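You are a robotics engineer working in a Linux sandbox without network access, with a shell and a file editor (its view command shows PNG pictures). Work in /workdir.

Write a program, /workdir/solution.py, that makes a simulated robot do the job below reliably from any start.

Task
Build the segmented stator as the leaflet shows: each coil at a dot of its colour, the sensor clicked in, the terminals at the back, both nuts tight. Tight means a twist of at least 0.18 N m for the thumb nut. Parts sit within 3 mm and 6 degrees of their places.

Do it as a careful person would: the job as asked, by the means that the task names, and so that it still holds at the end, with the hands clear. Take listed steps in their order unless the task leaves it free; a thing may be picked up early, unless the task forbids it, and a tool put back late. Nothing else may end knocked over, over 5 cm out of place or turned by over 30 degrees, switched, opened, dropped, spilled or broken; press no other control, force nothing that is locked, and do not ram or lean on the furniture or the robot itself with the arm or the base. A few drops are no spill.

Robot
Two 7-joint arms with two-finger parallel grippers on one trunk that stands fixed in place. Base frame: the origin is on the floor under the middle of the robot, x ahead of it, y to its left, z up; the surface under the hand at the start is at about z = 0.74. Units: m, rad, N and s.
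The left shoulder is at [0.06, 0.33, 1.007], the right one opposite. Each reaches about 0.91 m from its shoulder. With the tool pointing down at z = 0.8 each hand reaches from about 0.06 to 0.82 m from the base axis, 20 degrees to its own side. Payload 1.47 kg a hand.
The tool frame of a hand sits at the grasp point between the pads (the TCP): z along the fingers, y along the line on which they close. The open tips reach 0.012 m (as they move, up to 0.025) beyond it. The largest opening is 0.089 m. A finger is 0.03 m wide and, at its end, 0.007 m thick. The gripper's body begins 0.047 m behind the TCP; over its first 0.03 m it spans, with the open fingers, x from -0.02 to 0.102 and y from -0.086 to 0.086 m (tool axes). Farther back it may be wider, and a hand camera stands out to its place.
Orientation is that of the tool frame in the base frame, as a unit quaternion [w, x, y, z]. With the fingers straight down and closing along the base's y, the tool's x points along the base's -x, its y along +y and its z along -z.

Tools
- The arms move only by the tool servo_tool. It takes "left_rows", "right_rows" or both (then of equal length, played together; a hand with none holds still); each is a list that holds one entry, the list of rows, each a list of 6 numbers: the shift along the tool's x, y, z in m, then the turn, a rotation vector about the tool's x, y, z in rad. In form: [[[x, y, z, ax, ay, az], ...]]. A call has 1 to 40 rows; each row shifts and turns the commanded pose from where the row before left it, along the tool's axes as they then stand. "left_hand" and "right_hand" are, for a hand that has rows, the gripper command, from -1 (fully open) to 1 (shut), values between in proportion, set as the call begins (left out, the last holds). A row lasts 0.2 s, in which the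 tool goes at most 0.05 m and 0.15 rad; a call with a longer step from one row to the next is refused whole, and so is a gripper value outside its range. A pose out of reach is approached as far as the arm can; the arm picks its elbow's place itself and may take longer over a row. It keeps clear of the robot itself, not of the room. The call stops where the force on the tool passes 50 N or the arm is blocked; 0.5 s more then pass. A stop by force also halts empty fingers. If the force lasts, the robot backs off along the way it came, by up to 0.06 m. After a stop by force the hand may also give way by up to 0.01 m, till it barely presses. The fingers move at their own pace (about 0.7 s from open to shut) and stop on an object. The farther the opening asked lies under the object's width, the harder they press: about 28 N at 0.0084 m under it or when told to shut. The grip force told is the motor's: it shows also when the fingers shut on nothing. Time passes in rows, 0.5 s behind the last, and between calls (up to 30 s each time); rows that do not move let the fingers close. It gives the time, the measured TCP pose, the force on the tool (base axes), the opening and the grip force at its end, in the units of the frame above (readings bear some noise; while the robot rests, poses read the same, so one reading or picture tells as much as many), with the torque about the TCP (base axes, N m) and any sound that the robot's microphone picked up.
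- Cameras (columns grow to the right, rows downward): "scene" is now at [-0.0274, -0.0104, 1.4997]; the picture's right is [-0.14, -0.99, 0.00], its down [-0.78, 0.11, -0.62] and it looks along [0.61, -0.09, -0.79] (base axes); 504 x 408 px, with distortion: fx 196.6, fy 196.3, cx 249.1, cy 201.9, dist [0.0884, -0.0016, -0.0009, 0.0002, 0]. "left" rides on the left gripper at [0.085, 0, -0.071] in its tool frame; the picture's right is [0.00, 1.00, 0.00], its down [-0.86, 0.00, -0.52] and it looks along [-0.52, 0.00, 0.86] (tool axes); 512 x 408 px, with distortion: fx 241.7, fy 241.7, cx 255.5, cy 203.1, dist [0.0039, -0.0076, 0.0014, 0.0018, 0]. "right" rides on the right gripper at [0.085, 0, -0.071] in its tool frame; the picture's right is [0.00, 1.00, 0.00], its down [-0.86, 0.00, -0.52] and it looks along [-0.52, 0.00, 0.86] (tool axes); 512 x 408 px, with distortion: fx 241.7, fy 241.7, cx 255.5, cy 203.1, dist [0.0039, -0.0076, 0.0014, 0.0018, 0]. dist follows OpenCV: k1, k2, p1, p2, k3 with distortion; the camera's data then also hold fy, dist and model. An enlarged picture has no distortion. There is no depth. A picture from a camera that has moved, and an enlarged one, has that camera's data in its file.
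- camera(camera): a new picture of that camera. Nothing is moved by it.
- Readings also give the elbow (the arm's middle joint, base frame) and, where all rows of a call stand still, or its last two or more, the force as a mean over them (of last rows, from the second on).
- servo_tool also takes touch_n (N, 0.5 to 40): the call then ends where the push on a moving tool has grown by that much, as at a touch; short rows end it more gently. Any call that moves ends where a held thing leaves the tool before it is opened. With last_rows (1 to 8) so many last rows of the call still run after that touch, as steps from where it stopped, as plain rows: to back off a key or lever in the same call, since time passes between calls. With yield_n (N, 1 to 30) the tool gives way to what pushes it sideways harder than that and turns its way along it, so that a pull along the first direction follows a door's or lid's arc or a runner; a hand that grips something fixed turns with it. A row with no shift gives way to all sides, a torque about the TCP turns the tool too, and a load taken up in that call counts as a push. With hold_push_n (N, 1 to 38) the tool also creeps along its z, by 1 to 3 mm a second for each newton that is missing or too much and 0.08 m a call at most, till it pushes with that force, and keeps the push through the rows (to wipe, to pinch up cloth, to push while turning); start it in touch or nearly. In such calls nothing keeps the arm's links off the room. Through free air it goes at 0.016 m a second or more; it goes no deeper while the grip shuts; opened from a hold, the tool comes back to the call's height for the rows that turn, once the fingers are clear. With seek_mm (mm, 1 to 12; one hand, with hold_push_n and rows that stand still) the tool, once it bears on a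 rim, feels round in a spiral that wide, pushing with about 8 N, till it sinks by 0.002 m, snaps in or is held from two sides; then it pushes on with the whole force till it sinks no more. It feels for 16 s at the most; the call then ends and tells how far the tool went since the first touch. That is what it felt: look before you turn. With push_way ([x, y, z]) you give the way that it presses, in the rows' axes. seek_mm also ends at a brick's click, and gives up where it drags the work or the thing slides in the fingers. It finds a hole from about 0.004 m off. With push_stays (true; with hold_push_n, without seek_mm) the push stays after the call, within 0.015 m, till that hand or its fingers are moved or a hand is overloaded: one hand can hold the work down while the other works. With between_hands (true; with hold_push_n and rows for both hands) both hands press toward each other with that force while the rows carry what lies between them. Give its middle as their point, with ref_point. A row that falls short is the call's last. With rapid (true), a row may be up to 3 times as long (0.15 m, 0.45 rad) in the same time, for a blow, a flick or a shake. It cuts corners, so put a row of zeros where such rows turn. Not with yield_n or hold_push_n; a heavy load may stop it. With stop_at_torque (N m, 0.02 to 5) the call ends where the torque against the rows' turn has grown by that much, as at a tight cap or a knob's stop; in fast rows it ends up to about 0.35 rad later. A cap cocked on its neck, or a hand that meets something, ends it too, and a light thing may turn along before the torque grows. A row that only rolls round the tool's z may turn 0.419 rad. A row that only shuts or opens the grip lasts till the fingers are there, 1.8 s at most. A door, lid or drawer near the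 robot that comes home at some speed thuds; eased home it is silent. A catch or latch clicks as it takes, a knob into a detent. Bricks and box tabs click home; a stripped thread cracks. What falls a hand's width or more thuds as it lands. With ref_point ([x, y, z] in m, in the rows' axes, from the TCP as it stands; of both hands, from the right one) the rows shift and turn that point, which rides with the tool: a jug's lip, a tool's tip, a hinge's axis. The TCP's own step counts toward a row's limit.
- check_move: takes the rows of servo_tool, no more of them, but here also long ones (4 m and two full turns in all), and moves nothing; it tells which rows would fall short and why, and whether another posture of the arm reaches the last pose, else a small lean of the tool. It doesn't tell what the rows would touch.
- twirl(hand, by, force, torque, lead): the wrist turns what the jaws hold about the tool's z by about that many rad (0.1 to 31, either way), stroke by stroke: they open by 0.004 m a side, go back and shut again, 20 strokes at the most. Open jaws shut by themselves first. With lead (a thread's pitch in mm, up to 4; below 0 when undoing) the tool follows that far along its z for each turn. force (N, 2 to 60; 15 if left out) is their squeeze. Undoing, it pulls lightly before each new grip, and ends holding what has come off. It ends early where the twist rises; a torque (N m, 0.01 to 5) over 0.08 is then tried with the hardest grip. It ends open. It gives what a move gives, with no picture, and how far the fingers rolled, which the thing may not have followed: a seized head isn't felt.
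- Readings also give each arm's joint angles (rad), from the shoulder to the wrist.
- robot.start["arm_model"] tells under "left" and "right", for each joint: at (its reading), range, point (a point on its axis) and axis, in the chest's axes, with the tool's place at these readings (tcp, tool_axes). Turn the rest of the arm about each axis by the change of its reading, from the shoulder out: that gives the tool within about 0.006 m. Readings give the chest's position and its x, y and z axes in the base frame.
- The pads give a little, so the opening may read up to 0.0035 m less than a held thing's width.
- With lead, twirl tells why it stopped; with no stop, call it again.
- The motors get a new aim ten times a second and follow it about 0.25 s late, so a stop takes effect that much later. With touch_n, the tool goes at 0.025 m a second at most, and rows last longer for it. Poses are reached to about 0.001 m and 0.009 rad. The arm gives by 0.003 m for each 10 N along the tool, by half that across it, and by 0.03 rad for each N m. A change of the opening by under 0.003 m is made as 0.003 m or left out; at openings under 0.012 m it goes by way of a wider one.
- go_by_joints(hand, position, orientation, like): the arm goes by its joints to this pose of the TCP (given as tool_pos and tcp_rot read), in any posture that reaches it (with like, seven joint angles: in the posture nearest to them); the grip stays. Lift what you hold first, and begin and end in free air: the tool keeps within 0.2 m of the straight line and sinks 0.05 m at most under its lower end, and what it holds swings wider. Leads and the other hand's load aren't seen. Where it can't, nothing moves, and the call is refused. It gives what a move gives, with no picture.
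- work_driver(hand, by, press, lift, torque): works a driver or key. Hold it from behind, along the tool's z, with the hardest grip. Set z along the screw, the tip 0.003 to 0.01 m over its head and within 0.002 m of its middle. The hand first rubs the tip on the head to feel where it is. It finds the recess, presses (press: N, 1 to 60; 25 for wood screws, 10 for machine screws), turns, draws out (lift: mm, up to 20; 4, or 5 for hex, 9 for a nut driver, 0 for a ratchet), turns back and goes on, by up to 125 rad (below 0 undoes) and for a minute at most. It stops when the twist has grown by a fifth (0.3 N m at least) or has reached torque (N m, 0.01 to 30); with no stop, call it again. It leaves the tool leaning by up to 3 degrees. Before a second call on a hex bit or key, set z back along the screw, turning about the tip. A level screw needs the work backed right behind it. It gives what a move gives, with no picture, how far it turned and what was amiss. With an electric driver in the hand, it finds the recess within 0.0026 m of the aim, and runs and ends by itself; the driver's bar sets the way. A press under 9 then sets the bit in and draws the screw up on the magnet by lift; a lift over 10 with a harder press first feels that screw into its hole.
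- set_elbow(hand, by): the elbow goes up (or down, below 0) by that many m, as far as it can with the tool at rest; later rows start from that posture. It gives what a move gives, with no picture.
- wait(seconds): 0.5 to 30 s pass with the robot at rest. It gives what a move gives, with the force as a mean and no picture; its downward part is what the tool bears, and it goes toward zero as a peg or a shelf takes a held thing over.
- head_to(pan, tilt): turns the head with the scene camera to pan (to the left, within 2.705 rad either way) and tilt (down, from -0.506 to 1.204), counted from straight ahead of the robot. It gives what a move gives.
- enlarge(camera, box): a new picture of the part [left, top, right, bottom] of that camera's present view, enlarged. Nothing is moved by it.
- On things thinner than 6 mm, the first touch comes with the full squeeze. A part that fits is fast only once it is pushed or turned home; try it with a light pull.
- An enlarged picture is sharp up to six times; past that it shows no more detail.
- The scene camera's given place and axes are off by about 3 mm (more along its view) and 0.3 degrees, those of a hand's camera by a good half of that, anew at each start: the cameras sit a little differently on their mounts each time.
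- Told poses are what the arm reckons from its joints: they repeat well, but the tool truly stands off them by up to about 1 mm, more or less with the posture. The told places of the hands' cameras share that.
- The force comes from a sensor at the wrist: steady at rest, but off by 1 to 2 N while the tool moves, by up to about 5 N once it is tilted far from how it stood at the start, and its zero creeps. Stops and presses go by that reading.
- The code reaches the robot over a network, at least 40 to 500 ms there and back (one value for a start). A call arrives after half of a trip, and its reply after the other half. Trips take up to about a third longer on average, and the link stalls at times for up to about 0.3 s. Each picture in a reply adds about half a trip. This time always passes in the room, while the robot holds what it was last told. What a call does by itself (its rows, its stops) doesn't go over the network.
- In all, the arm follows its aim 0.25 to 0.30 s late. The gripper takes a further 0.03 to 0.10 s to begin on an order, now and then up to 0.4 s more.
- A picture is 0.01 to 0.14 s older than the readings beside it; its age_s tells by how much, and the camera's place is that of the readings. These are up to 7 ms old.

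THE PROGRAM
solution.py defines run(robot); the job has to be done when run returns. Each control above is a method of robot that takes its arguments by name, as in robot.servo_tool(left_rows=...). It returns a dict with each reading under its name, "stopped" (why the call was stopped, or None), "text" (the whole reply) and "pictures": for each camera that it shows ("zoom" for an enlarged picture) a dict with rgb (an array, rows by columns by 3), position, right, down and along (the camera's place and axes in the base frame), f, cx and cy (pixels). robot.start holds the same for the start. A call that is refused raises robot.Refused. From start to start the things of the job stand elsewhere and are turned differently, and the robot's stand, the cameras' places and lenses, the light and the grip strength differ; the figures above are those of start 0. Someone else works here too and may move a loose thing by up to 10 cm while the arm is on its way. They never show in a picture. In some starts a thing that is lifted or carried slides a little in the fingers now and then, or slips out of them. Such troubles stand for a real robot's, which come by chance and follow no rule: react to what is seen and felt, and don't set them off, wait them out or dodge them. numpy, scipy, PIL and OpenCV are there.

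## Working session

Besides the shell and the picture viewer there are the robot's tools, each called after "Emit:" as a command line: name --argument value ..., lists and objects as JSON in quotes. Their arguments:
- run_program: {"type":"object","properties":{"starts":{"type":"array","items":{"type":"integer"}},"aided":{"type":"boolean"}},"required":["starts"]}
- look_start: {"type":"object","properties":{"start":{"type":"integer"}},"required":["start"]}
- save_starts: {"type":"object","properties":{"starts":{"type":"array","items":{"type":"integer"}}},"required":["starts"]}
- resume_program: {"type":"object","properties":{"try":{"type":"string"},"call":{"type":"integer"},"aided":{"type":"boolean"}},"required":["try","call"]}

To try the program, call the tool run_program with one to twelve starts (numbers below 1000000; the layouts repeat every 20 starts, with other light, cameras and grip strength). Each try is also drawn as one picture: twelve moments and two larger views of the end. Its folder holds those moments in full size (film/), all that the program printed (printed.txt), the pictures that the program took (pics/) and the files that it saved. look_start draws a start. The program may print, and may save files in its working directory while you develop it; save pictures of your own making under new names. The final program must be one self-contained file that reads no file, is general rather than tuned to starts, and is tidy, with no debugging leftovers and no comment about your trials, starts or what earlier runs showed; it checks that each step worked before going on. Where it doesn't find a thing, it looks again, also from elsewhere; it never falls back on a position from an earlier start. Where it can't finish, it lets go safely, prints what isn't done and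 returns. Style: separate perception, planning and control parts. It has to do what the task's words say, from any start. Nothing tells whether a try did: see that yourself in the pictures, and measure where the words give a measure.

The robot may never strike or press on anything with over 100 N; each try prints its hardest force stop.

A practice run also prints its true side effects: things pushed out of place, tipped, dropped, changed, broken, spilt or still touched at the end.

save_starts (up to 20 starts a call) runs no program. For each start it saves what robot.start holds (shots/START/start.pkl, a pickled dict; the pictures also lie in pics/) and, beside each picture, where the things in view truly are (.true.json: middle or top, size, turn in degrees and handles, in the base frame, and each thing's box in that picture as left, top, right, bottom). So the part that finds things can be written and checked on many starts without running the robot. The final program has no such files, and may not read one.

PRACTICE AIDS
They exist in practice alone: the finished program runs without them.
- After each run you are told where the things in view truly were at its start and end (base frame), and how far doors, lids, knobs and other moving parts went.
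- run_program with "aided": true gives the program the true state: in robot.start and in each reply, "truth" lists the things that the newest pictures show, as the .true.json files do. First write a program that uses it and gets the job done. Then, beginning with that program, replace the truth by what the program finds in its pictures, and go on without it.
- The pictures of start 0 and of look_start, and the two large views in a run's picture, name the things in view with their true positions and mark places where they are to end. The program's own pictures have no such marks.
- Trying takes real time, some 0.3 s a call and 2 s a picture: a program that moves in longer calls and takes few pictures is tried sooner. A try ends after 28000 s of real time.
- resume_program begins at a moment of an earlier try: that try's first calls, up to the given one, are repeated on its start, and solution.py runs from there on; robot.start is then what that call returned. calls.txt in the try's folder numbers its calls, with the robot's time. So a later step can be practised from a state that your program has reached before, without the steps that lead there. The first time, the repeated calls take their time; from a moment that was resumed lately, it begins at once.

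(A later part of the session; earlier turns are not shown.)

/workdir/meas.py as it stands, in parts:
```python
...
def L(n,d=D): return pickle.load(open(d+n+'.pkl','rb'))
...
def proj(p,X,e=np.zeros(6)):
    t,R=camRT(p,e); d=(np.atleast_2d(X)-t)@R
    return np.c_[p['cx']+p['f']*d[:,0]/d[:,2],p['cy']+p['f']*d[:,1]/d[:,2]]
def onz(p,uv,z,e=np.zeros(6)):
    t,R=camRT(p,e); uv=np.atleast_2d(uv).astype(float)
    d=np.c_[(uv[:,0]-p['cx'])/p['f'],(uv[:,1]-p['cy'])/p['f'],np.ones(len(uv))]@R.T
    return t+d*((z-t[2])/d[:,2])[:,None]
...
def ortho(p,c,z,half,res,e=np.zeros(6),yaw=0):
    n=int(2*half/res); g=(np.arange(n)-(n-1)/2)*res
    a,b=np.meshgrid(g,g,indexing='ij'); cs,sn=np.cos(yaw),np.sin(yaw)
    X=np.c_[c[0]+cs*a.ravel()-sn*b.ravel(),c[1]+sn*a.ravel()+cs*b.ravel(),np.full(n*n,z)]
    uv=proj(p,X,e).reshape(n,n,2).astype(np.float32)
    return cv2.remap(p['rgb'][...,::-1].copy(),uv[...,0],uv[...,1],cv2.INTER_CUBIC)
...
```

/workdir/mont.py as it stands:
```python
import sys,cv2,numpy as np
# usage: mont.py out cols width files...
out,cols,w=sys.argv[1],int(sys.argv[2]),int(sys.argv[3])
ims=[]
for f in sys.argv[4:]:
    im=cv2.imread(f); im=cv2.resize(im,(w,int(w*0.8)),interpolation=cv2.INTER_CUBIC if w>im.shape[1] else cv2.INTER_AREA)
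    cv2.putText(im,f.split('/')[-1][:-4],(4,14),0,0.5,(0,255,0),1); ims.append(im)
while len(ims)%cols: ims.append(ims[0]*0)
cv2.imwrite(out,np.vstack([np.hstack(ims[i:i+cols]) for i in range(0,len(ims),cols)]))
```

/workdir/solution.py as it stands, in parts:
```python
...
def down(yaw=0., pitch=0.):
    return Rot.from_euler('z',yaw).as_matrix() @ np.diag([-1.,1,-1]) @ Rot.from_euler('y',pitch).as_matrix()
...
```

View /workdir/my/a.png

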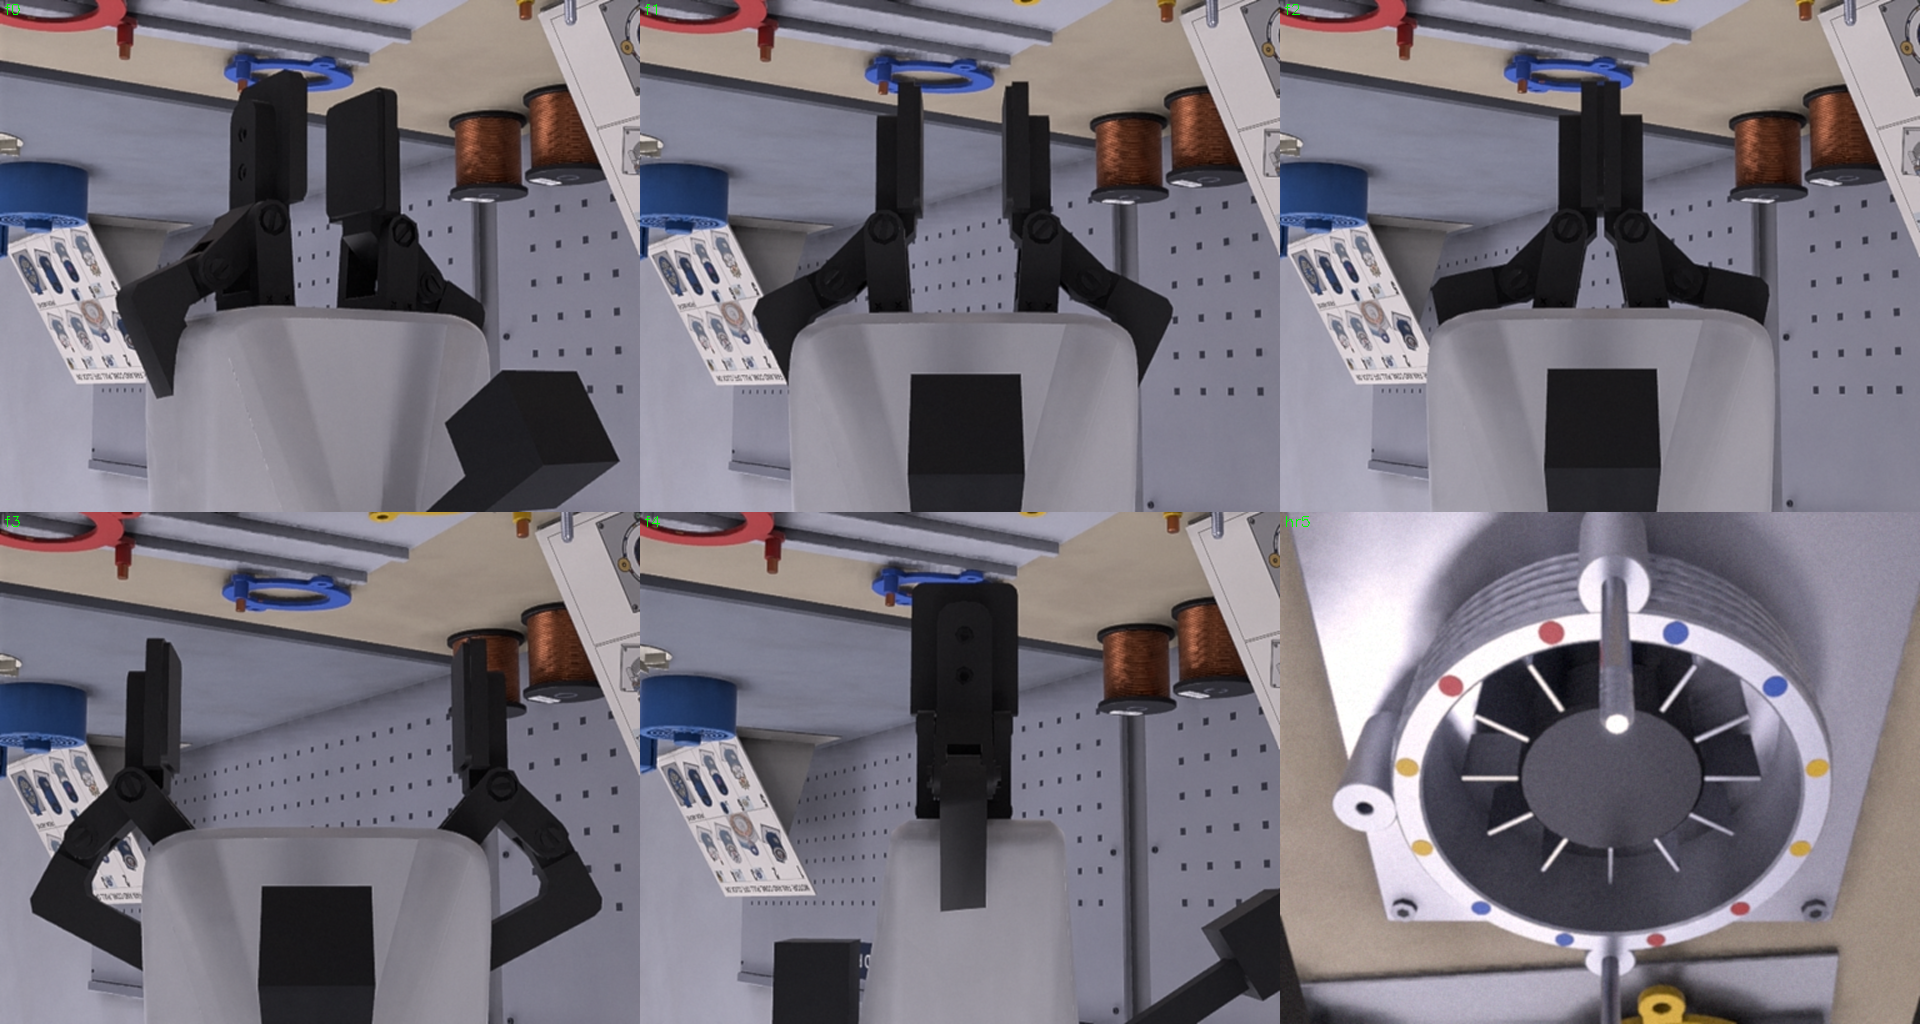

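```bash
cd /workdir; cat > cal1.py <<'EOF'
from meas import *
D6='runs/006_start0/'
def dots(p):
    hsv=cv2.cvtColor(p['rgb'],cv2.COLOR_RGB2HSV)
    m=((hsv[...,1]>100)&(hsv[...,2]>70)).astype(np.uint8)
    k,lab,st,c=cv2.connectedComponentsWithStats(m)
    cs=np.array([c[i] for i in range(1,k) if 40<st[i][4]<500 and st[i][1]+st[i][3]<408 and st[i][4]>0.65*st[i][2]*st[i][3]])
    P=onz(p,cs,0.788)-[0.644,-0.009,0]
    ok=abs(np.hypot(P[:,0],P[:,1])-0.0555)<0.008
    an=np.degrees(np.arctan2(P[:,1],P[:,0]))
    return [(p,c,i) for c,i in zip(cs[ok],np.round((an[ok]-15)/30))]
def cal(views,fix=None):
    obs=[];vid=[]
    for j,p in enumerate(views): o=dots(p); obs+=o; vid+=[j]*len(o)
    idx=np.array([o[2] for o in obs]); vid=np.array(vid)
    def res(x):
        an=np.radians(15+30*idx)+x[3]
        return np.concatenate([proj(p,[x[0]+x[4]*np.cos(a),x[1]+x[4]*np.sin(a),x[2]],x[5:])[0]-c for (p,c,n),a in zip(obs,an)]+[x[5:8]/0.003*0.3,x[8:]/0.003*0.3]+([[(x[4]-fix)*1e6]] if fix else []))
    r=least_squares(res,np.r_[0.644,-0.009,0.788,0,0.055,np.zeros(6)],loss='soft_l1'); print(r.x*1000,len(obs),r.fun.std())
    R=r.fun[:2*len(obs)].reshape(-1,2)
    print([R[vid==j].mean(0).round(2).tolist() for j in range(len(views))])
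    return r.x
if __name__=='__main__':
    x=cal([L('hr%d'%i,D6) for i in range(8)]); np.save('my/eR.npy',x)
    x=cal([L('hr%d'%i,D6) for i in range(8)]+[L(n) for n in ['h0','h1','h2','h3','h5']]); np.save('my/eR.npy',x)
    x=cal([L('hl%d'%i,D6) for i in range(5)],x[4]); np.save('my/eL.npy',x)
EOF
python3 cal1.py; python3 - <<'EOF'
import sys; sys.path.insert(0,'/workdir')
from meas import *
from cal1 import D6
eR=np.load('my/eR.npy'); eL=np.load('my/eL.npy')
def grid(im,half,res,step=0.01):
    n=im.shape[0]
    for k in range(-int(half/step),int(half/step)+1):
        x=int(round((n-1)/2+k*step/res)); col=(0,255,0) if k else (0,0,255)
        for j in range(-int(half/step),int(half/step)+1):
            y=int(round((n-1)/2+j*step/res)); cv2.circle(im,(x,y),1,col if j else (0,0,255),-1)
    return im
ims=[]
ims.append(grid(ortho(L('hr1',D6),eR[:2],0.788,0.08,0.00025,eR[5:],eR[3]),0.08,0.00025))
ims.append(grid(ortho(L('r0'),[0.494,-0.413],0.759,0.08,0.00025,eR[5:],np.radians(-39)),0.08,0.00025))
ims.append(grid(ortho(L('c0'),[0.4935,0.217],0.796,0.016,0.00005,eL[5:],np.radians(3)),0.016,0.00005,0.002))
cv2.imwrite('my/a.png',np.hstack([i[:640,:640] for i in ims]))
EOF
```

```text
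[645.0186 -10.1689 787.9366   0.2147  56.8739  -0.6979   1.0613   1.2409   2.8442  -1.6479  -1.1562] 95 0.2660570330523267
[[-0.24, 0.03], [-0.34, 0.05], [0.61, -0.05], [-0.07, -0.04], [-0.37, -0.11], [0.31, -0.13], [0.09, 0.24], [0.01, 0.03]]
[644.9732 -10.1256 787.7825   1.2202  56.6684  -0.8475   0.9835   2.13     3.1333  -1.0791  -2.1585] 153 0.3181317686335536
[[-0.26, 0.18], [-0.15, 0.09], [0.75, -0.07], [0.03, -0.01], [-0.39, -0.05], [0.24, 0.02], [0.06, 0.35], [-0.02, 0.27], [0.73, -0.21], [-0.14, 0.0], [-0.51, 0.11], [-0.11, -0.4], [-0.02, -0.09]]
[644.6607 -10.7544 784.7767  -2.8041  56.6684  -0.9264  -2.7347   4.059    0.4258   3.2365   0.0758] 60 0.17517355144427008
[[0.01, 0.03], [0.16, -0.19], [-0.17, 0.12], [-0.11, -0.17], [0.1, 0.16]]
```

View /workdir/my/a.png

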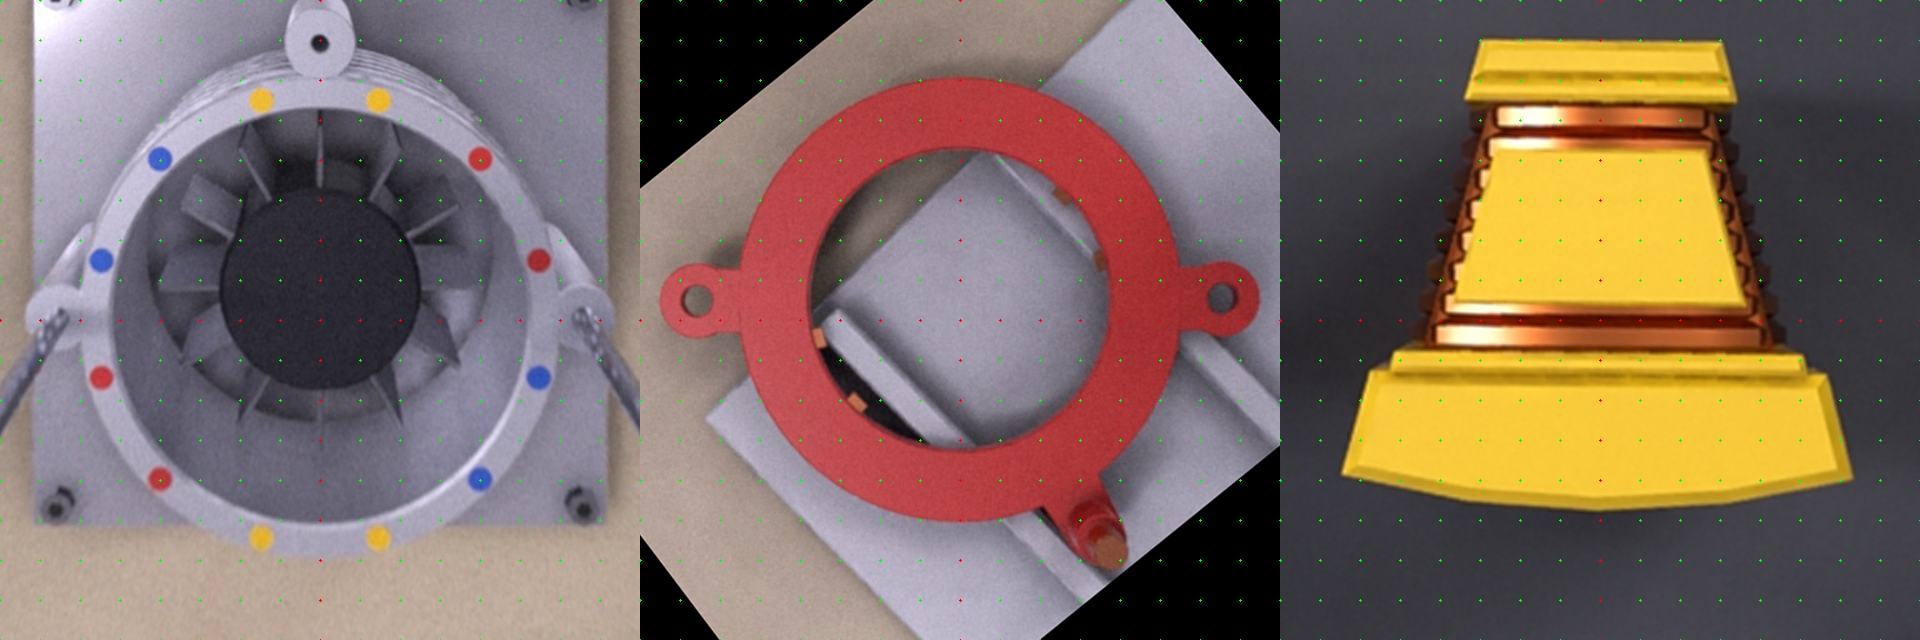

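```bash
mkdir -p /workdir/src; cd /workdir
cat > src/a_head.py <<'EOF'
"""Builds the segmented stator of the leaflet with two arms.

The file has five parts: shapes of the things, perception, planning, control
and the steps of the job. Lengths are in m, angles in rad, forces in N. A pose
is a 4 x 4 matrix in the base frame, and `a_in_b` is the pose of a in b's frame.
"""
import itertools
from dataclasses import dataclass, field

import cv2
import numpy as np
from scipy import ndimage
from scipy.optimize import least_squares
from scipy.spatial.transform import Rotation

MM = 0.001
DEG = np.pi / 180
UP = np.array([0.0, 0.0, 1.0])
norm = np.linalg.norm
inv = np.linalg.inv


class Trouble(Exception):
    """A step did not work; the text says what was seen or felt."""


def pose(place=(0, 0, 0), turn=(0, 0, 0)):
    """Pose from a place and a rotation vector or matrix."""
    matrix = np.eye(4)
    turn = np.asarray(turn, float)
    matrix[:3, :3] = turn if turn.ndim == 2 else cv2.Rodrigues(turn)[0]
    matrix[:3, 3] = place
    return matrix


def shift(x=0.0, y=0.0, z=0.0):
    return pose((x, y, z))


def spin(x=0.0, y=0.0, z=0.0):
    return pose(turn=(x, y, z))


def level(place, yaw=0.0):
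    return pose(place, (0, 0, yaw))


def raised(frame, height):
    return shift(z=height) @ frame


def carry(frame, points):
    return np.asarray(points, float) @ frame[:3, :3].T + frame[:3, 3]


def turn_of(frame):
    return Rotation.from_matrix(frame[:3, :3]).as_rotvec()


def yaw_of(frame):
    return np.arctan2(frame[1, 0] - frame[0, 1], frame[0, 0] + frame[1, 1])


def tilt_of(frame):
    return np.arccos(np.clip(frame[2, 2], -1, 1))


def unit(vector):
    return vector / np.maximum(norm(vector, axis=-1, keepdims=True), 1e-12)


def wrap(angle):
    return (angle + np.pi) % (2 * np.pi) - np.pi


def apart(a, b):
    """Level distance between two poses."""
    return norm(a[:2, 3] - b[:2, 3])


def circle(radius, z=0.0, count=48, centre=(0, 0), start=0.0, end=2 * np.pi):
    angles = start + (end - start) * (np.arange(count) + 0.5) / count
    return np.c_[centre[0] + radius * np.cos(angles), centre[1] + radius * np.sin(angles), np.full(count, z)]


DOWN = spin(y=np.pi)
EOF
cat > src/e_kin.py <<'EOF'


class Kinematics:
    """One arm's joints, from the model that the robot gives at the start."""

    def __init__(self, start, name):
        model = start["arm_model"][name]
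        chest = pose(start["chest position"], np.array(start["chest axes"], float).T)
        self.rest = np.array(model["at"])
        self.low, self.high = np.array(model["range"]).T
        self.points = carry(chest, model["point"])
        self.axes = unit(np.array(model["axis"]) @ chest[:3, :3].T)
        axes = Rotation.from_matrix(np.array(model["tool_axes"]).T).as_matrix()
        self.tool = chest @ pose(model["tcp"], axes)
        self.shoulder = self.points[0]

    def chain(self, joints):
        """The tool's pose, and each joint's point and axis."""
        frame, points, axes = np.eye(4), [], []
        for point, axis, change in zip(self.points, self.axes, joints - self.rest):
            points.append(carry(frame, point))
            axes.append(frame[:3, :3] @ axis)
            turn = cv2.Rodrigues(axis * change)[0]
            frame = frame @ pose(point - turn @ point, turn)
        return frame @ self.tool, np.array(points), np.array(axes)

    def solve(self, target, swivel=0.0):
        """Joints for a pose with the elbow up, or None if it is out of easy reach."""
        offset = target[:3, 3] - 0.2 * target[:3, 2] - self.shoulder
        if norm(offset) > 0.76:
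            return None
        heading = np.arctan2(offset[1], offset[0]) * self.axes[0, 2]
        joints = np.array([heading, 0.2, swivel, 1.9, 0.0, 1.0, 0.0])
        roll = (inv(self.chain(joints)[0]) @ target)
        joints[6] = yaw_of(roll) * np.sign(self.axes[6] @ self.tool[:3, 2])
        free = [0, 1, 3, 4, 5, 6]
        for _ in range(40):
            tool, points, axes = self.chain(joints)
            error = np.r_[target[:3, 3] - tool[:3, 3], 0.3 * turn_of(target @ inv(tool))]
            if norm(error) < 2e-4:
                break
            jacobian = np.c_[np.cross(axes, tool[:3, 3] - points), 0.3 * axes].T[:, free]
            step = np.linalg.solve(jacobian.T @ jacobian + 2e-5 * np.eye(6), jacobian.T @ error)
            joints[free] += step * min(1.0, 0.5 / np.abs(step).max())
        else:
            return None
        joints[6] = wrap(joints[6])
        inside = np.all(joints > self.low + 0.1) and np.all(joints < self.high - 0.1)
        return joints if inside and joints[3] > 0.45 else None
EOF
cat > kin_test.py <<'EOF'
exec(open('src/a_head.py').read()+open('src/e_kin.py').read())
import pickle,time
np.set_printoptions(precision=3, suppress=True, linewidth=160)
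st=pickle.load(open('shots/0/start.pkl','rb'))
for n in ('right','left'):
    k=Kinematics(st,n); s=1 if n=='left' else -1
    t=time.time()
    for r in (0.17,0.2,0.25,0.3,0.4,0.5,0.6,0.68,0.7,0.71,0.72):
        for z in (0.77,0.83,0.95):
            q=k.solve(level((0.06+r,0.33*s,z),np.pi-0.5)@DOWN)
            if n=='right' or r==0.5: print(n,r,z,q, None if q is None else k.chain(q)[1][3])
    print(time.time()-t)
EOF
python3 kin_test.py
```

```text
right 0.17 0.77 None None
right 0.17 0.83 None None
right 0.17 0.95 [ 0.001 -1.206  0.     2.896  0.     1.452  0.501] [-0.195 -0.33   1.161]
right 0.2 0.77 None None
right 0.2 0.83 None None
right 0.2 0.95 [ 0.001 -1.045  0.     2.846  0.     1.34   0.501] [-0.167 -0.33   1.2  ]
right 0.25 0.77 [ 0.001 -0.274  0.     3.022  0.     0.394  0.501] [ 0.031 -0.33   1.303]
right 0.25 0.83 [ 0.001 -0.554  0.     2.977  0.     0.718  0.501] [-0.05  -0.33   1.284]
right 0.25 0.95 [ 0.001 -0.797  0.     2.741  0.     1.198  0.501] [-0.113 -0.33   1.249]
right 0.3 0.77 [ 0.    -0.103  0.     2.854  0.     0.391  0.5  ] [ 0.082 -0.33   1.304]
right 0.3 0.83 [ 0.    -0.333  0.     2.819  0.     0.656  0.5  ] [ 0.014 -0.33   1.301]
right 0.3 0.95 [ 0.    -0.58   0.     2.615  0.     1.107  0.5  ] [-0.057 -0.33   1.281]
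right 0.4 0.77 [0.    0.166 0.    2.506 0.    0.469 0.5  ] [ 0.16  -0.33   1.287]
right 0.4 0.83 [0.    0.002 0.    2.48  0.    0.66  0.5  ] [ 0.113 -0.33   1.3  ]
right 0.4 0.95 [ 0.    -0.211  0.     2.316  0.     1.037  0.5  ] [ 0.05  -0.33   1.305]
right 0.5 0.77 [0.    0.413 0.    2.124 0.    0.605 0.5  ] [ 0.226 -0.33   1.254]
right 0.5 0.83 [0.    0.286 0.    2.101 0.    0.755 0.5  ] [ 0.193 -0.33   1.273]
right 0.5 0.95 [0.    0.116 0.    1.951 0.    1.074 0.5  ] [ 0.146 -0.33   1.292]
right 0.6 0.77 [0.    0.682 0.    1.665 0.    0.795 0.5  ] [ 0.285 -0.33   1.201]
right 0.6 0.83 [0.    0.582 0.    1.641 0.    0.919 0.5  ] [ 0.265 -0.33   1.223]
right 0.6 0.95 [0.    0.457 0.    1.479 0.    1.205 0.5  ] [ 0.236 -0.33   1.247]
right 0.68 0.77 [0.    0.971 0.    1.148 0.    1.023 0.5  ] [ 0.331 -0.33   1.129]
right 0.68 0.83 [0.    0.891 0.    1.114 0.    1.137 0.5  ] [ 0.321 -0.33   1.15 ]
right 0.68 0.95 [0.    0.85  0.    0.84  0.    1.451 0.5  ] [ 0.315 -0.33   1.161]
right 0.7 0.77 [0.    1.077 0.    0.954 0.    1.11  0.5  ] [ 0.343 -0.33   1.1  ]
right 0.7 0.83 [0.    1.006 0.    0.909 0.    1.227 0.5  ] [ 0.336 -0.33   1.119]
right 0.7 0.95 None None
right 0.71 0.77 [0.    1.146 0.    0.828 0.    1.168 0.5  ] [ 0.349 -0.33   1.08 ]
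right 0.71 0.83 [0.    1.084 0.    0.769 0.    1.289 0.5  ] [ 0.343 -0.33   1.098]
right 0.71 0.95 None None
right 0.72 0.77 [0.    1.248 0.    0.64  0.    1.254 0.5  ] [ 0.354 -0.33   1.05 ]
right 0.72 0.83 [0.    1.228 0.    0.506 0.    1.407 0.5  ] [ 0.354 -0.33   1.056]
right 0.72 0.95 None None
0.07715296745300293
left 0.5 0.77 [-0.001  0.413  0.     2.124 -0.     0.605 -0.5  ] [0.226 0.33  1.254]
left 0.5 0.83 [-0.001  0.286  0.     2.101  0.     0.754 -0.5  ] [0.193 0.33  1.273]
left 0.5 0.95 [-0.001  0.116  0.     1.952  0.     1.074 -0.5  ] [0.146 0.33  1.292]
0.06439709663391113
```

```bash
cd /workdir; cat > src/g_ctrl.py <<'EOF'


# =============================================================================
# Control: the link to the robot and the moves of one arm
# =============================================================================

class Link:
    """Calls the robot and keeps its newest readings."""

    def __init__(self, robot):
        self.robot = robot
        self.reading = dict(robot.start)

    def call(self, control, **arguments):
        try:
            reply = getattr(self.robot, control)(**arguments)
        except self.robot.Refused as refusal:
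            raise Trouble(f"{control} was refused: {refusal}") from None
        self.reading.update(reply)
        return reply


class Arm:
    def __init__(self, link, name):
        self.link, self.name = link, name
        self.kinematics = Kinematics(link.reading, name)
        self.aim = self.pose

    def read(self, what):
        return np.array(self.link.reading[f"{self.name}_{what}"], float)

    @property
    def pose(self):
        return pose(self.read("tool_pos"), Rotation.from_quat(np.roll(self.read("tcp_rot"), -1)).as_matrix())

    def rows_to(self, target, step):
        change = inv(self.aim) @ target
        turn = turn_of(change)
        count = int(max(1, np.ceil(norm(change[:3, 3]) / step), np.ceil(norm(turn) / 0.14)))
        rows = [np.r_[change[:3, 3] @ spin(*(turn * i / count))[:3, :3], turn] / count for i in range(count)]
        self.aim = target
        return [row.tolist() for row in rows]

    def move(self, *targets, step=0.03, width=None, rest=0, **options):
        rows = [row for target in targets for row in self.rows_to(target, step)] + [[0.0] * 6] * rest
        if width is not None:
            options[f"{self.name}_hand"] = float(np.clip(1 - 2 * width / 0.0889, -1, 1))
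        for first in range(0, len(rows), 40):
            reply = self.link.call("servo_tool", **{f"{self.name}_rows": [rows[first:first + 40]]}, **options)
            if reply["stopped"]:
                self.aim = self.pose
                break
        return reply

    def travel(self, target):
        joints = self.kinematics.solve(target)
        if joints is None:
            raise Trouble(f"the {self.name} arm can't reach {target[:3, 3].round(3)}")
        quaternion = np.roll(Rotation.from_matrix(target[:3, :3]).as_quat(), 1)
        reply = self.link.call("go_by_joints", hand=self.name, position=target[:3, 3].tolist(), orientation=quaternion.tolist(), like=joints.tolist())
        self.aim = target
        return reply
EOF
cat > explore3.py <<'EOF'
import pickle
np.set_printoptions(precision=2, suppress=True, linewidth=160)
def err(a,T,tag):
    P=a.pose; tip=[0,0,0.068]
    print(tag,(P[:3,3]-T[:3,3])*1000,'tip',(carry(P,tip)-carry(T,tip))*1000,turn_of(P@inv(T))*1000,a.link.reading['stopped'],a.link.reading['clock'])
def run(robot):
    L=Link(robot); r=Arm(L,'right'); l=Arm(L,'left')
    for a,T in ((r,level((0.15,-0.7,1.05),0.3)@DOWN),(l,level((0.22,0.66,1.05),-0.3)@DOWN)):
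        a.travel(T); err(a,T,'park'); print(a.read('joint angles'),a.kinematics.solve(T))
    p=L.call('camera',camera='scene')['pictures']['scene']
    for a,P,yaw in ((l,(0.6,0.0),1.8),(l,(0.55,0.05),3.5),(r,(0.5,-0.15),-1.0),(r,(0.62,-0.05),-2.5)):
        if a is r and yaw==-1.0: l.travel(level((0.22,0.66,1.05),-0.3)@DOWN)
        T=level((*P,0.95),yaw)@DOWN
        a.travel(T); err(a,T,'travel'); print(a.read('joint angles'),a.kinematics.solve(T))
        a.move(T,rest=2); err(a,T,' rest')
        for z in (0.92,0.91,0.905,0.90):
            T=level((*P,z),yaw)@DOWN
            a.move(T,step=0.01); err(a,T,' down')
        for z in (0.895,0.89,0.885,0.88):
            e=carry(a.pose,[0,0,0.068])-carry(T,[0,0,0.068]); e[2]=0
            T=level((*P,z),yaw)@DOWN
            a.aim=pose(e)@a.aim
            a.move(T,step=0.01); err(a,T,' down corr')
        for i in range(3):
            e=carry(a.pose,[0,0,0.068])-carry(T,[0,0,0.068]); e[2]=0
            a.aim=pose(e)@a.aim
            a.move(T,step=0.01); err(a,T,' corr')
        L.call('wait',seconds=3); err(a,T,' wait')
        a.move(raised(T,0.07)); print(a.read('joint angles'))
    T=level((0.55,-0.1,0.95),-1.0)@DOWN
    r.travel(T); rep=r.move(raised(T,-0.15),width=0)
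    rep=r.move(raised(T,-0.2),step=0.002,touch_n=2); print(rep['text'][:900])
    r.move(T)
EOF
cat src/a_head.py src/e_kin.py src/g_ctrl.py explore3.py > solution.py
```

```text
(no output)
```

Emit:
run_program --starts '[0]'

```text
start 0: the program ran to its end; ended at 115 s after 68 calls; force stops 0; side effects: none; picture: runs/007_start0/film.png
truly, at the start (base frame, m): red coil segment middle [0.438, 0.334, 0.77], turned 0.0 degrees; red coil segment middle [0.437, 0.276, 0.77], turned 3.0 degrees; yellow coil segment middle [0.494, 0.333, 0.77], turned -3.0 degrees; yellow coil segment middle [0.493, 0.275, 0.77], turned 0.0 degrees; blue coil segment middle [0.55, 0.333, 0.77], turned -6.0 degrees; blue coil segment middle [0.549, 0.275, 0.77], turned -3.0 degrees; red coil segment middle [0.437, 0.218, 0.77], turned 6.0 degrees; red coil segment middle [0.437, 0.16, 0.77], turned 9.0 degrees; yellow coil segment middle [0.493, 0.217, 0.77], turned 3.0 degrees; yellow coil segment middle [0.493, 0.159, 0.77], turned 6.0 degrees; blue coil segment middle [0.549, 0.217, 0.77], turned 0.0 degrees; blue coil segment middle [0.549, 0.159, 0.77], turned 3.0 degrees; black bus ring middle [0.514, -0.223, 0.756], turned -85.0 degrees; red bus ring middle [0.494, -0.413, 0.768], turned -129.0 degrees; yellow bus ring middle [0.682, -0.207, 0.768], turned -85.0 degrees; blue bus ring middle [0.726, -0.485, 0.762], turned 95.0 degrees
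truly, at the end (base frame, m): red coil segment middle [0.438, 0.334, 0.77], turned 0.0 degrees; red coil segment middle [0.437, 0.276, 0.77], turned 3.0 degrees; yellow coil segment middle [0.494, 0.333, 0.77], turned -3.0 degrees; yellow coil segment middle [0.493, 0.275, 0.77], turned 0.0 degrees; blue coil segment middle [0.55, 0.333, 0.77], turned -6.0 degrees; blue coil segment middle [0.549, 0.275, 0.77], turned -3.0 degrees; red coil segment middle [0.437, 0.218, 0.77], turned 6.0 degrees; red coil segment middle [0.437, 0.16, 0.77], turned 9.0 degrees; yellow coil segment middle [0.493, 0.217, 0.77], turned 3.0 degrees; yellow coil segment middle [0.493, 0.159, 0.77], turned 6.0 degrees; blue coil segment middle [0.549, 0.217, 0.77], turned 0.0 degrees; blue coil segment middle [0.549, 0.159, 0.77], turned 3.0 degrees; black bus ring middle [0.514, -0.223, 0.756], turned -85.0 degrees; red bus ring middle [0.494, -0.413, 0.768], turned -129.0 degrees; yellow bus ring middle [0.682, -0.207, 0.768], turned -85.0 degrees; blue bus ring middle [0.726, -0.485, 0.762], turned 95.0 degrees
5
 down corr [-0.4  0.9 -0.2] tip [-0.65  0.73 -0.2 ] [-2.55  3.67 -0.61] None 73.5
 corr [ 0.7 -0.4  0.1] tip [ 0.45 -0.57  0.1 ] [-2.55  3.67 -1.57] None 74.6
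 corr [0.5 0.8 0.4] tip [0.37 0.56 0.4 ] [-3.51  1.92  1.15] None 75.6
 corr [ 0.4 -0.4  0. ] tip [ 0.15 -0.57  0.  ] [-2.55  3.67 -1.57] None 76.6
 wait [ 0.3 -0.1 -0.1] tip [ 0.17 -0.34 -0.1 ] [-3.51  1.92 -0.61] None 80.4
[ 0.39  0.04  0.    2.05 -0.    1.06 -1.75]
travel [-0.1 -0.2  0.1] tip [-0.23 -0.24  0.1 ] [-0.63  1.9  -0.62] None 84.6
[ 0.48  0.56 -0.02  1.32  0.01  1.26 -0.18] [ 0.46  0.56  0.    1.32  0.    1.26 -0.18]
 rest [-0.1 -0.3  0.2] tip [-0.27 -0.21  0.2 ] [1.27 2.53 1.28] None 86.0
 down [ 0.  -0.2  0.2] tip [-0.17 -0.11  0.2 ] [1.27 2.53 1.28] None 87.6
 down [-0.1 -0.4 -0.3] tip [-0.27 -0.31 -0.3 ] [1.27 2.53 1.28] None 88.9
 down [ 0.  -0.2 -0.5] tip [-0.17 -0.11 -0.5 ] [1.27 2.53 1.28] None 89.9
 down [-0.3  0.   0.5] tip [-0.34  0.13  0.5 ] [1.9  0.63 1.28] None 90.9
 down corr [ 0.2 -0.1 -0.4] tip [ 0.03 -0.01 -0.4 ] [1.27 2.53 1.28] None 91.9
 down corr [ 0.1 -0.3  0. ] tip [-0.07 -0.21  0.  ] [1.27 2.53 1.28] None 93.0
 down corr [0.5 0.1 0.6] tip [0.33 0.19 0.6 ] [1.27 2.53 1.28] None 94.0
 down corr [0.3 0.1 0.1] tip [0.13 0.19 0.1 ] [1.27 2.53 1.28] None 95.0
 corr [0.3 0.1 0.3] tip [0.13 0.19 0.3 ] [1.27 2.53 1.28] None 96.0
 corr [0.3 0.1 0.2] tip [0.13 0.19 0.2 ] [1.27 2.53 1.28] None 97.0
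 corr [ 0.3 -1.2  0.4] tip [ 0.13 -1.11  0.4 ] [1.27 2.53 1.28] None 98.0
 wait [ 0.3 -1.1  0.3] tip [ 0.13 -1.01  0.3 ] [1.27 2.53 1.28] None 101.8
[ 0.47  0.56 -0.01  1.33  0.01  1.26 -0.18]
clock: 112.4
left_tool_pos: [0.2211, 0.6594, 1.0498]
left_tcp_rot: [0.0, 0.15, 0.989, -0.002]
left_wrist_force: [0.3, -0.2, -0.3]
left_ft_torque: [0.03, 0.05, 0.0]
left_width: 0.0888
left_finger_force: 0.1
left_joint angles: [-1.096, -0.379, -0.017, 2.178, -0.007, 1.346, 1.73]
left_elbow: [0.0321, 0.2769, 1.2988]
right_tool_pos: [0.5504, -0.1002, 0.7685]
right_tcp_rot: [0.001, 0.479, 0.878, -0.001]
right_wrist_force: [0.1, -0.2, -0.1]
right_ft_torque: [0.03, 0.02, 0.01]
right_width: 0.0
right_finger_force: 22.7
right_joint angles: [0.428, 0.522, 0.012, 1.946, -0.012, 0.674, -1.695]
right_elbow: [0.234, -0.2499, 1.235]
right joints allow a turn about the tool's z of: [5.411, -1.92]
chest position: [-0.0001, -0.0001, 1.007]
chest axes: [[1.0, 0.0, 0.0], [0.0, 1.0, 0.0], [0.0, 0.0, 1.0]]
head pan, tilt: [-0.14, 0.904]
stopped in row 18 (right hand): the force on the tool changed by as much
```

```bash
cd /workdir; cat $(ls -d runs/* | tail -1)/printed.txt | cut -c1-330 | head -66
```

```text
park [0.  0.3 0.1] tip [0.09 0.59 0.1 ] [ 4.25 -1.38  1.04] None 5.3
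[-1.28 -0.33 -0.05  2.14 -0.01  1.34  1.52] [-1.33 -0.33  0.    2.14  0.    1.34  1.51]
park [ 0.   0.1 -0.5] tip [ 0.   0.1 -0.5] [ 0.    0.   -1.04] None 11.0
[-1.09 -0.38 -0.03  2.18 -0.01  1.34  1.73] [-1.12 -0.38  0.    2.18  0.    1.34  1.72]
travel [ 0.3 -0.7 -0.2] tip [ 0.28 -0.51 -0.2 ] [ 2.81  0.32 -1.02] None 15.3
[ 0.56  0.59 -0.02  1.26  0.01  1.28 -0.8 ] [ 0.55  0.59  0.    1.27  0.    1.28 -0.79]
 rest [ 0.3 -0.1 -0.1] tip [ 0.28  0.09 -0.1 ] [2.81 0.32 1.79] None 16.7
 down [-0.2  0.2 -0.3] tip [-0.41  0.37 -0.3 ] [2.49 3.13 1.79] None 18.1
 down [-0.3  0.5  0.1] tip [-0.32  0.69  0.1 ] [2.81 0.32 1.79] None 19.3
 down [0.  0.1 0.1] tip [-0.02  0.29  0.1 ] [2.81 0.32 1.79] None 20.4
 down [ 0.   0.1 -0.6] tip [-0.21  0.27 -0.6 ] [2.49 3.13 1.79] None 21.4
 down corr [0.1 0.1 0. ] tip [-0.11  0.27  0.  ] [2.49 3.13 1.79] None 22.4
 down corr [ 0.5 -1.1 -0.4] tip [ 0.48 -0.91 -0.4 ] [2.81 0.32 1.79] None 23.4
 down corr [0.  0.4 0.5] tip [-0.02  0.59  0.5 ] [2.81 0.32 1.79] None 24.5
 down corr [-0.3  0.3 -0.3] tip [-0.51  0.47 -0.3 ] [2.49 3.13 1.79] None 25.5
 corr [ 0.6 -1.   0.2] tip [ 0.49 -0.92  0.2 ] [1.24 1.57 1.79] None 26.5
 corr [-0.4  0.4 -0.4] tip [-0.42  0.59 -0.4 ] [2.81 0.32 1.79] None 27.5
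 corr [ 0.5 -0.9  0.4] tip [ 0.39 -0.82  0.4 ] [1.24 1.57 1.79] None 28.6
 wait [ 0.4 -0.8  0. ] tip [ 0.38 -0.61  0.  ] [2.81 0.32 1.79] None 32.3
[ 0.55  0.59 -0.    1.27  0.    1.28 -0.79]
travel [-0.2  0.   0.2] tip [-0.04 -0.11  0.2 ] [-1.61 -2.32 -2.46] None 36.6
[ 0.52  0.33 -0.    1.67  0.    1.14  0.87] [0.52 0.33 0.   1.67 0.   1.15 0.88]
 rest [-0.1 -0.3  0.2] tip [ 0.06 -0.41  0.2 ] [-1.61 -2.32 -2.46] None 38.1
 down [ 0.  -0.1  0.5] tip [ 0.16 -0.21  0.5 ] [-1.61 -2.32 -2.46] None 39.5
 down [-0.5 -0.1 -0.4] tip [-0.48 -0.23 -0.4 ] [-1.97 -0.36 -2.46] None 40.7
 down [-0.4 -0.2 -0.6] tip [-0.38 -0.33 -0.6 ] [-1.97 -0.36 -2.46] None 41.7
 down [ 0.1 -0.3  0.1] tip [ 0.12 -0.43  0.1 ] [-1.97 -0.36 -2.46] None 42.8
 down corr [-0.2  0.6  0.1] tip [-0.04  0.49  0.1 ] [-1.61 -2.32 -2.46] None 43.8
 down corr [-0.2 -0.6 -0.2] tip [-0.18 -0.73 -0.2 ] [-1.97 -0.36 -4.43] None 44.8
 down corr [ 0.   0.8 -0.4] tip [ 0.02  0.67 -0.4 ] [-1.97 -0.36 -2.46] None 45.8
 down corr [-0.1 -0.2  0.2] tip [ 0.06 -0.31  0.2 ] [-1.61 -2.33 -4.43] None 46.9
 corr [-0.1  0.1  0.1] tip [ 0.06 -0.01  0.1 ] [-1.61 -2.32 -2.46] None 47.9
 corr [-0.1  0.1  0.1] tip [ 0.06 -0.01  0.1 ] [-1.61 -2.32 -2.46] None 48.9
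 corr [-0.1  0.1  0.1] tip [ 0.06 -0.01  0.1 ] [-1.61 -2.32 -2.46] None 49.9
 wait [-0.1  0.1  0.1] tip [ 0.06 -0.01  0.1 ] [-1.61 -2.32 -2.46] None 53.7
[0.52 0.33 0.   1.67 0.   1.14 0.87]
travel [ 0.2 -0.3  0.5] tip [ 0.07 -0.54  0.5 ] [-3.51  1.92 -0.61] None 63.4
[ 0.4   0.04 -0.01  2.05 -0.    1.06 -1.75] [ 0.39  0.04  0.    2.05  0.    1.06 -1.75]
 rest [-0.1 -0.3  0.4] tip [-0.23 -0.54  0.4 ] [-3.51  1.92 -0.61] None 64.8
 down [-0.3 -0.3  0.1] tip [-0.55 -0.47  0.1 ] [-2.55  3.67 -0.61] None 66.2
 down [-0.2 -0.3 -0.4] tip [-0.45 -0.47 -0.4 ] [-2.55  3.67 -0.61] None 67.4
 down [ 0.2 -0.1 -0.5] tip [-0.05 -0.27 -0.5 ] [-2.55  3.67 -0.61] None 68.4
 down [ 0.3 -0.1 -0.3] tip [ 0.05 -0.27 -0.3 ] [-2.55  3.67 -0.61] None 69.5
 down corr [-0.2  0.3  0.4] tip [-0.33  0.06  0.4 ] [-3.51  1.92 -0.61] None 70.5
 down corr [ 0.3  0.5 -0.1] tip [ 0.05  0.33 -0.1 ] [-2.55  3.67 -0.61] None 71.5
 down corr [ 0.3 -0.5 -0.1] tip [ 0.05 -0.67 -0.1 ] [-2.55  3.67 -0.61] None 72.5
 down corr [-0.4  0.9 -0.2] tip [-0.65  0.73 -0.2 ] [-2.55  3.67 -0.61] None 73.5
 corr [ 0.7 -0.4  0.1] tip [ 0.45 -0.57  0.1 ] [-2.55  3.67 -1.57] None 74.6
 corr [0.5 0.8 0.4] tip [0.37 0.56 0.4 ] [-3.51  1.92  1.15] None 75.6
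 corr [ 0.4 -0.4  0. ] tip [ 0.15 -0.57  0.  ] [-2.55  3.67 -1.57] None 76.6
 wait [ 0.3 -0.1 -0.1] tip [ 0.17 -0.34 -0.1 ] [-3.51  1.92 -0.61] None 80.4
[ 0.39  0.04  0.    2.05 -0.    1.06 -1.75]
travel [-0.1 -0.2  0.1] tip [-0.23 -0.24  0.1 ] [-0.63  1.9  -0.62] None 84.6
[ 0.48  0.56 -0.02  1.32  0.01  1.26 -0.18] [ 0.46  0.56  0.    1.32  0.    1.26 -0.18]
 rest [-0.1 -0.3  0.2] tip [-0.27 -0.21  0.2 ] [1.27 2.53 1.28] None 86.0
 down [ 0.  -0.2  0.2] tip [-0.17 -0.11  0.2 ] [1.27 2.53 1.28] None 87.6
 down [-0.1 -0.4 -0.3] tip [-0.27 -0.31 -0.3 ] [1.27 2.53 1.28] None 88.9
 down [ 0.  -0.2 -0.5] tip [-0.17 -0.11 -0.5 ] [1.27 2.53 1.28] None 89.9
 down [-0.3  0.   0.5] tip [-0.34  0.13  0.5 ] [1.9  0.63 1.28] None 90.9
 down corr [ 0.2 -0.1 -0.4] tip [ 0.03 -0.01 -0.4 ] [1.27 2.53 1.28] None 91.9
 down corr [ 0.1 -0.3  0. ] tip [-0.07 -0.21  0.  ] [1.27 2.53 1.28] None 93.0
 down corr [0.5 0.1 0.6] tip [0.33 0.19 0.6 ] [1.27 2.53 1.28] None 94.0
 down corr [0.3 0.1 0.1] tip [0.13 0.19 0.1 ] [1.27 2.53 1.28] None 95.0
 corr [0.3 0.1 0.3] tip [0.13 0.19 0.3 ] [1.27 2.53 1.28] None 96.0
 corr [0.3 0.1 0.2] tip [0.13 0.19 0.2 ] [1.27 2.53 1.28] None 97.0
 corr [ 0.3 -1.2  0.4] tip [ 0.13 -1.11  0.4 ] [1.27 2.53 1.28] None 98.0
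```

```bash
cd /workdir
cat > explore4.py <<'EOF'
import pickle
HS={0:(645,-10),1:(440,-111),2:(590,-11),3:(541,-62),4:(589,-9),5:(544,-62),6:(543,-158),7:(490,-11),8:(442,-212),9:(494,-110),10:(642,-159),11:(443,-164),12:(540,-208),13:(491,-112),14:(488,-209),15:(493,-108),16:(592,-61),17:(593,-60),18:(489,-162),19:(589,-60)}
def box_for(p,pts):
    R=np.array([p['right'],p['down'],p['along']]); d=(np.array(pts)-p['position'])@R.T
    K=np.array([[p['f'],0,p['cx']],[0,p.get('fy',p['f']),p['cy']],[0,0,1]])
    uv=cv2.projectPoints(d,np.zeros(3),np.zeros(3),K,np.array(p['dist']))[0][:,0]
    h,w=p['rgb'].shape[:2]
    return [int(x) for x in np.r_[np.clip(uv.min(0),0,[w,h]),np.clip(uv.max(0),0,[w,h])]]
def run(robot):
    import os
    k=int(os.getcwd().split('start')[-1])%20
    H=np.r_[np.array(HS[k])/1000,0.788]
    L=Link(robot); r=Arm(L,'right'); l=Arm(L,'left'); out={'start':robot.start}
    truth={t['name']:t for t in robot.start['truth']}
    PR,PL=level((0.15,-0.7,1.05),0.3)@DOWN,level((0.22,0.66,1.05),-0.3)@DOWN
    r.travel(PR); l.travel(PL)
    p=robot.start['pictures']['scene']
    for i,y in enumerate((0.2,-0.2,-0.6)):
        pts=[(x,y+dy,0.76) for x in (0.2,0.85) for dy in (-0.26,0.26)]
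        out['scene%d'%i]=L.call('enlarge',camera='scene',box=box_for(p,pts))['pictures']['zoom']
    def shot(a,name,t,dist,half,pitch=0.):
        off=np.array(t)-a.kinematics.shoulder; az=np.arctan2(off[1],off[0])
        for yaw,pt in [(az+s*d,pt) for pt in (pitch,0,-0.3) for d in (0.6,1.2,1.8) for s in (1,-1)]:
            R=spin(z=yaw)@DOWN@spin(y=pt)
            T=pose(np.array(t)-R[:3,:3]@(np.array([-0.517,0,0.856])*dist+[0.085,0,-0.071]),R[:3,:3])
            if a.kinematics.solve(T) is not None: break
        else: print('no view',name); return
        try: a.travel(T)
        except Trouble as e: print(e); return
        w=min(250,241.7*half/dist)
        out[name]=L.call('enlarge',camera=a.name,box=[int(255.5-w),int(203-w*0.8),int(255.5+w),int(203+w*0.8)])['pictures']['zoom']
    shot(r,'housing',H,0.25,0.11)
    shot(r,'front',H+[-0.2,0,-0.045],0.33,0.2,0.3)
    for c in ('black','red','yellow','blue'):
        if c+' bus ring' in truth: shot(r,c,truth[c+' bus ring']['centre'],0.27,0.11,0.2)
    r.travel(PR)
    shot(l,'grey',H+[0.025,0.18,-0.03],0.28,0.13,0.2)
    shot(l,'tray',H+[-0.15,0.26,0.008],0.3,0.17,0.3)
    pickle.dump(out,open('/workdir/data/s%d.pkl'%k,'wb'))
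EOF
mkdir -p data; cat src/a_head.py src/e_kin.py src/g_ctrl.py explore4.py > solution.py
```

```text
(no output)
```

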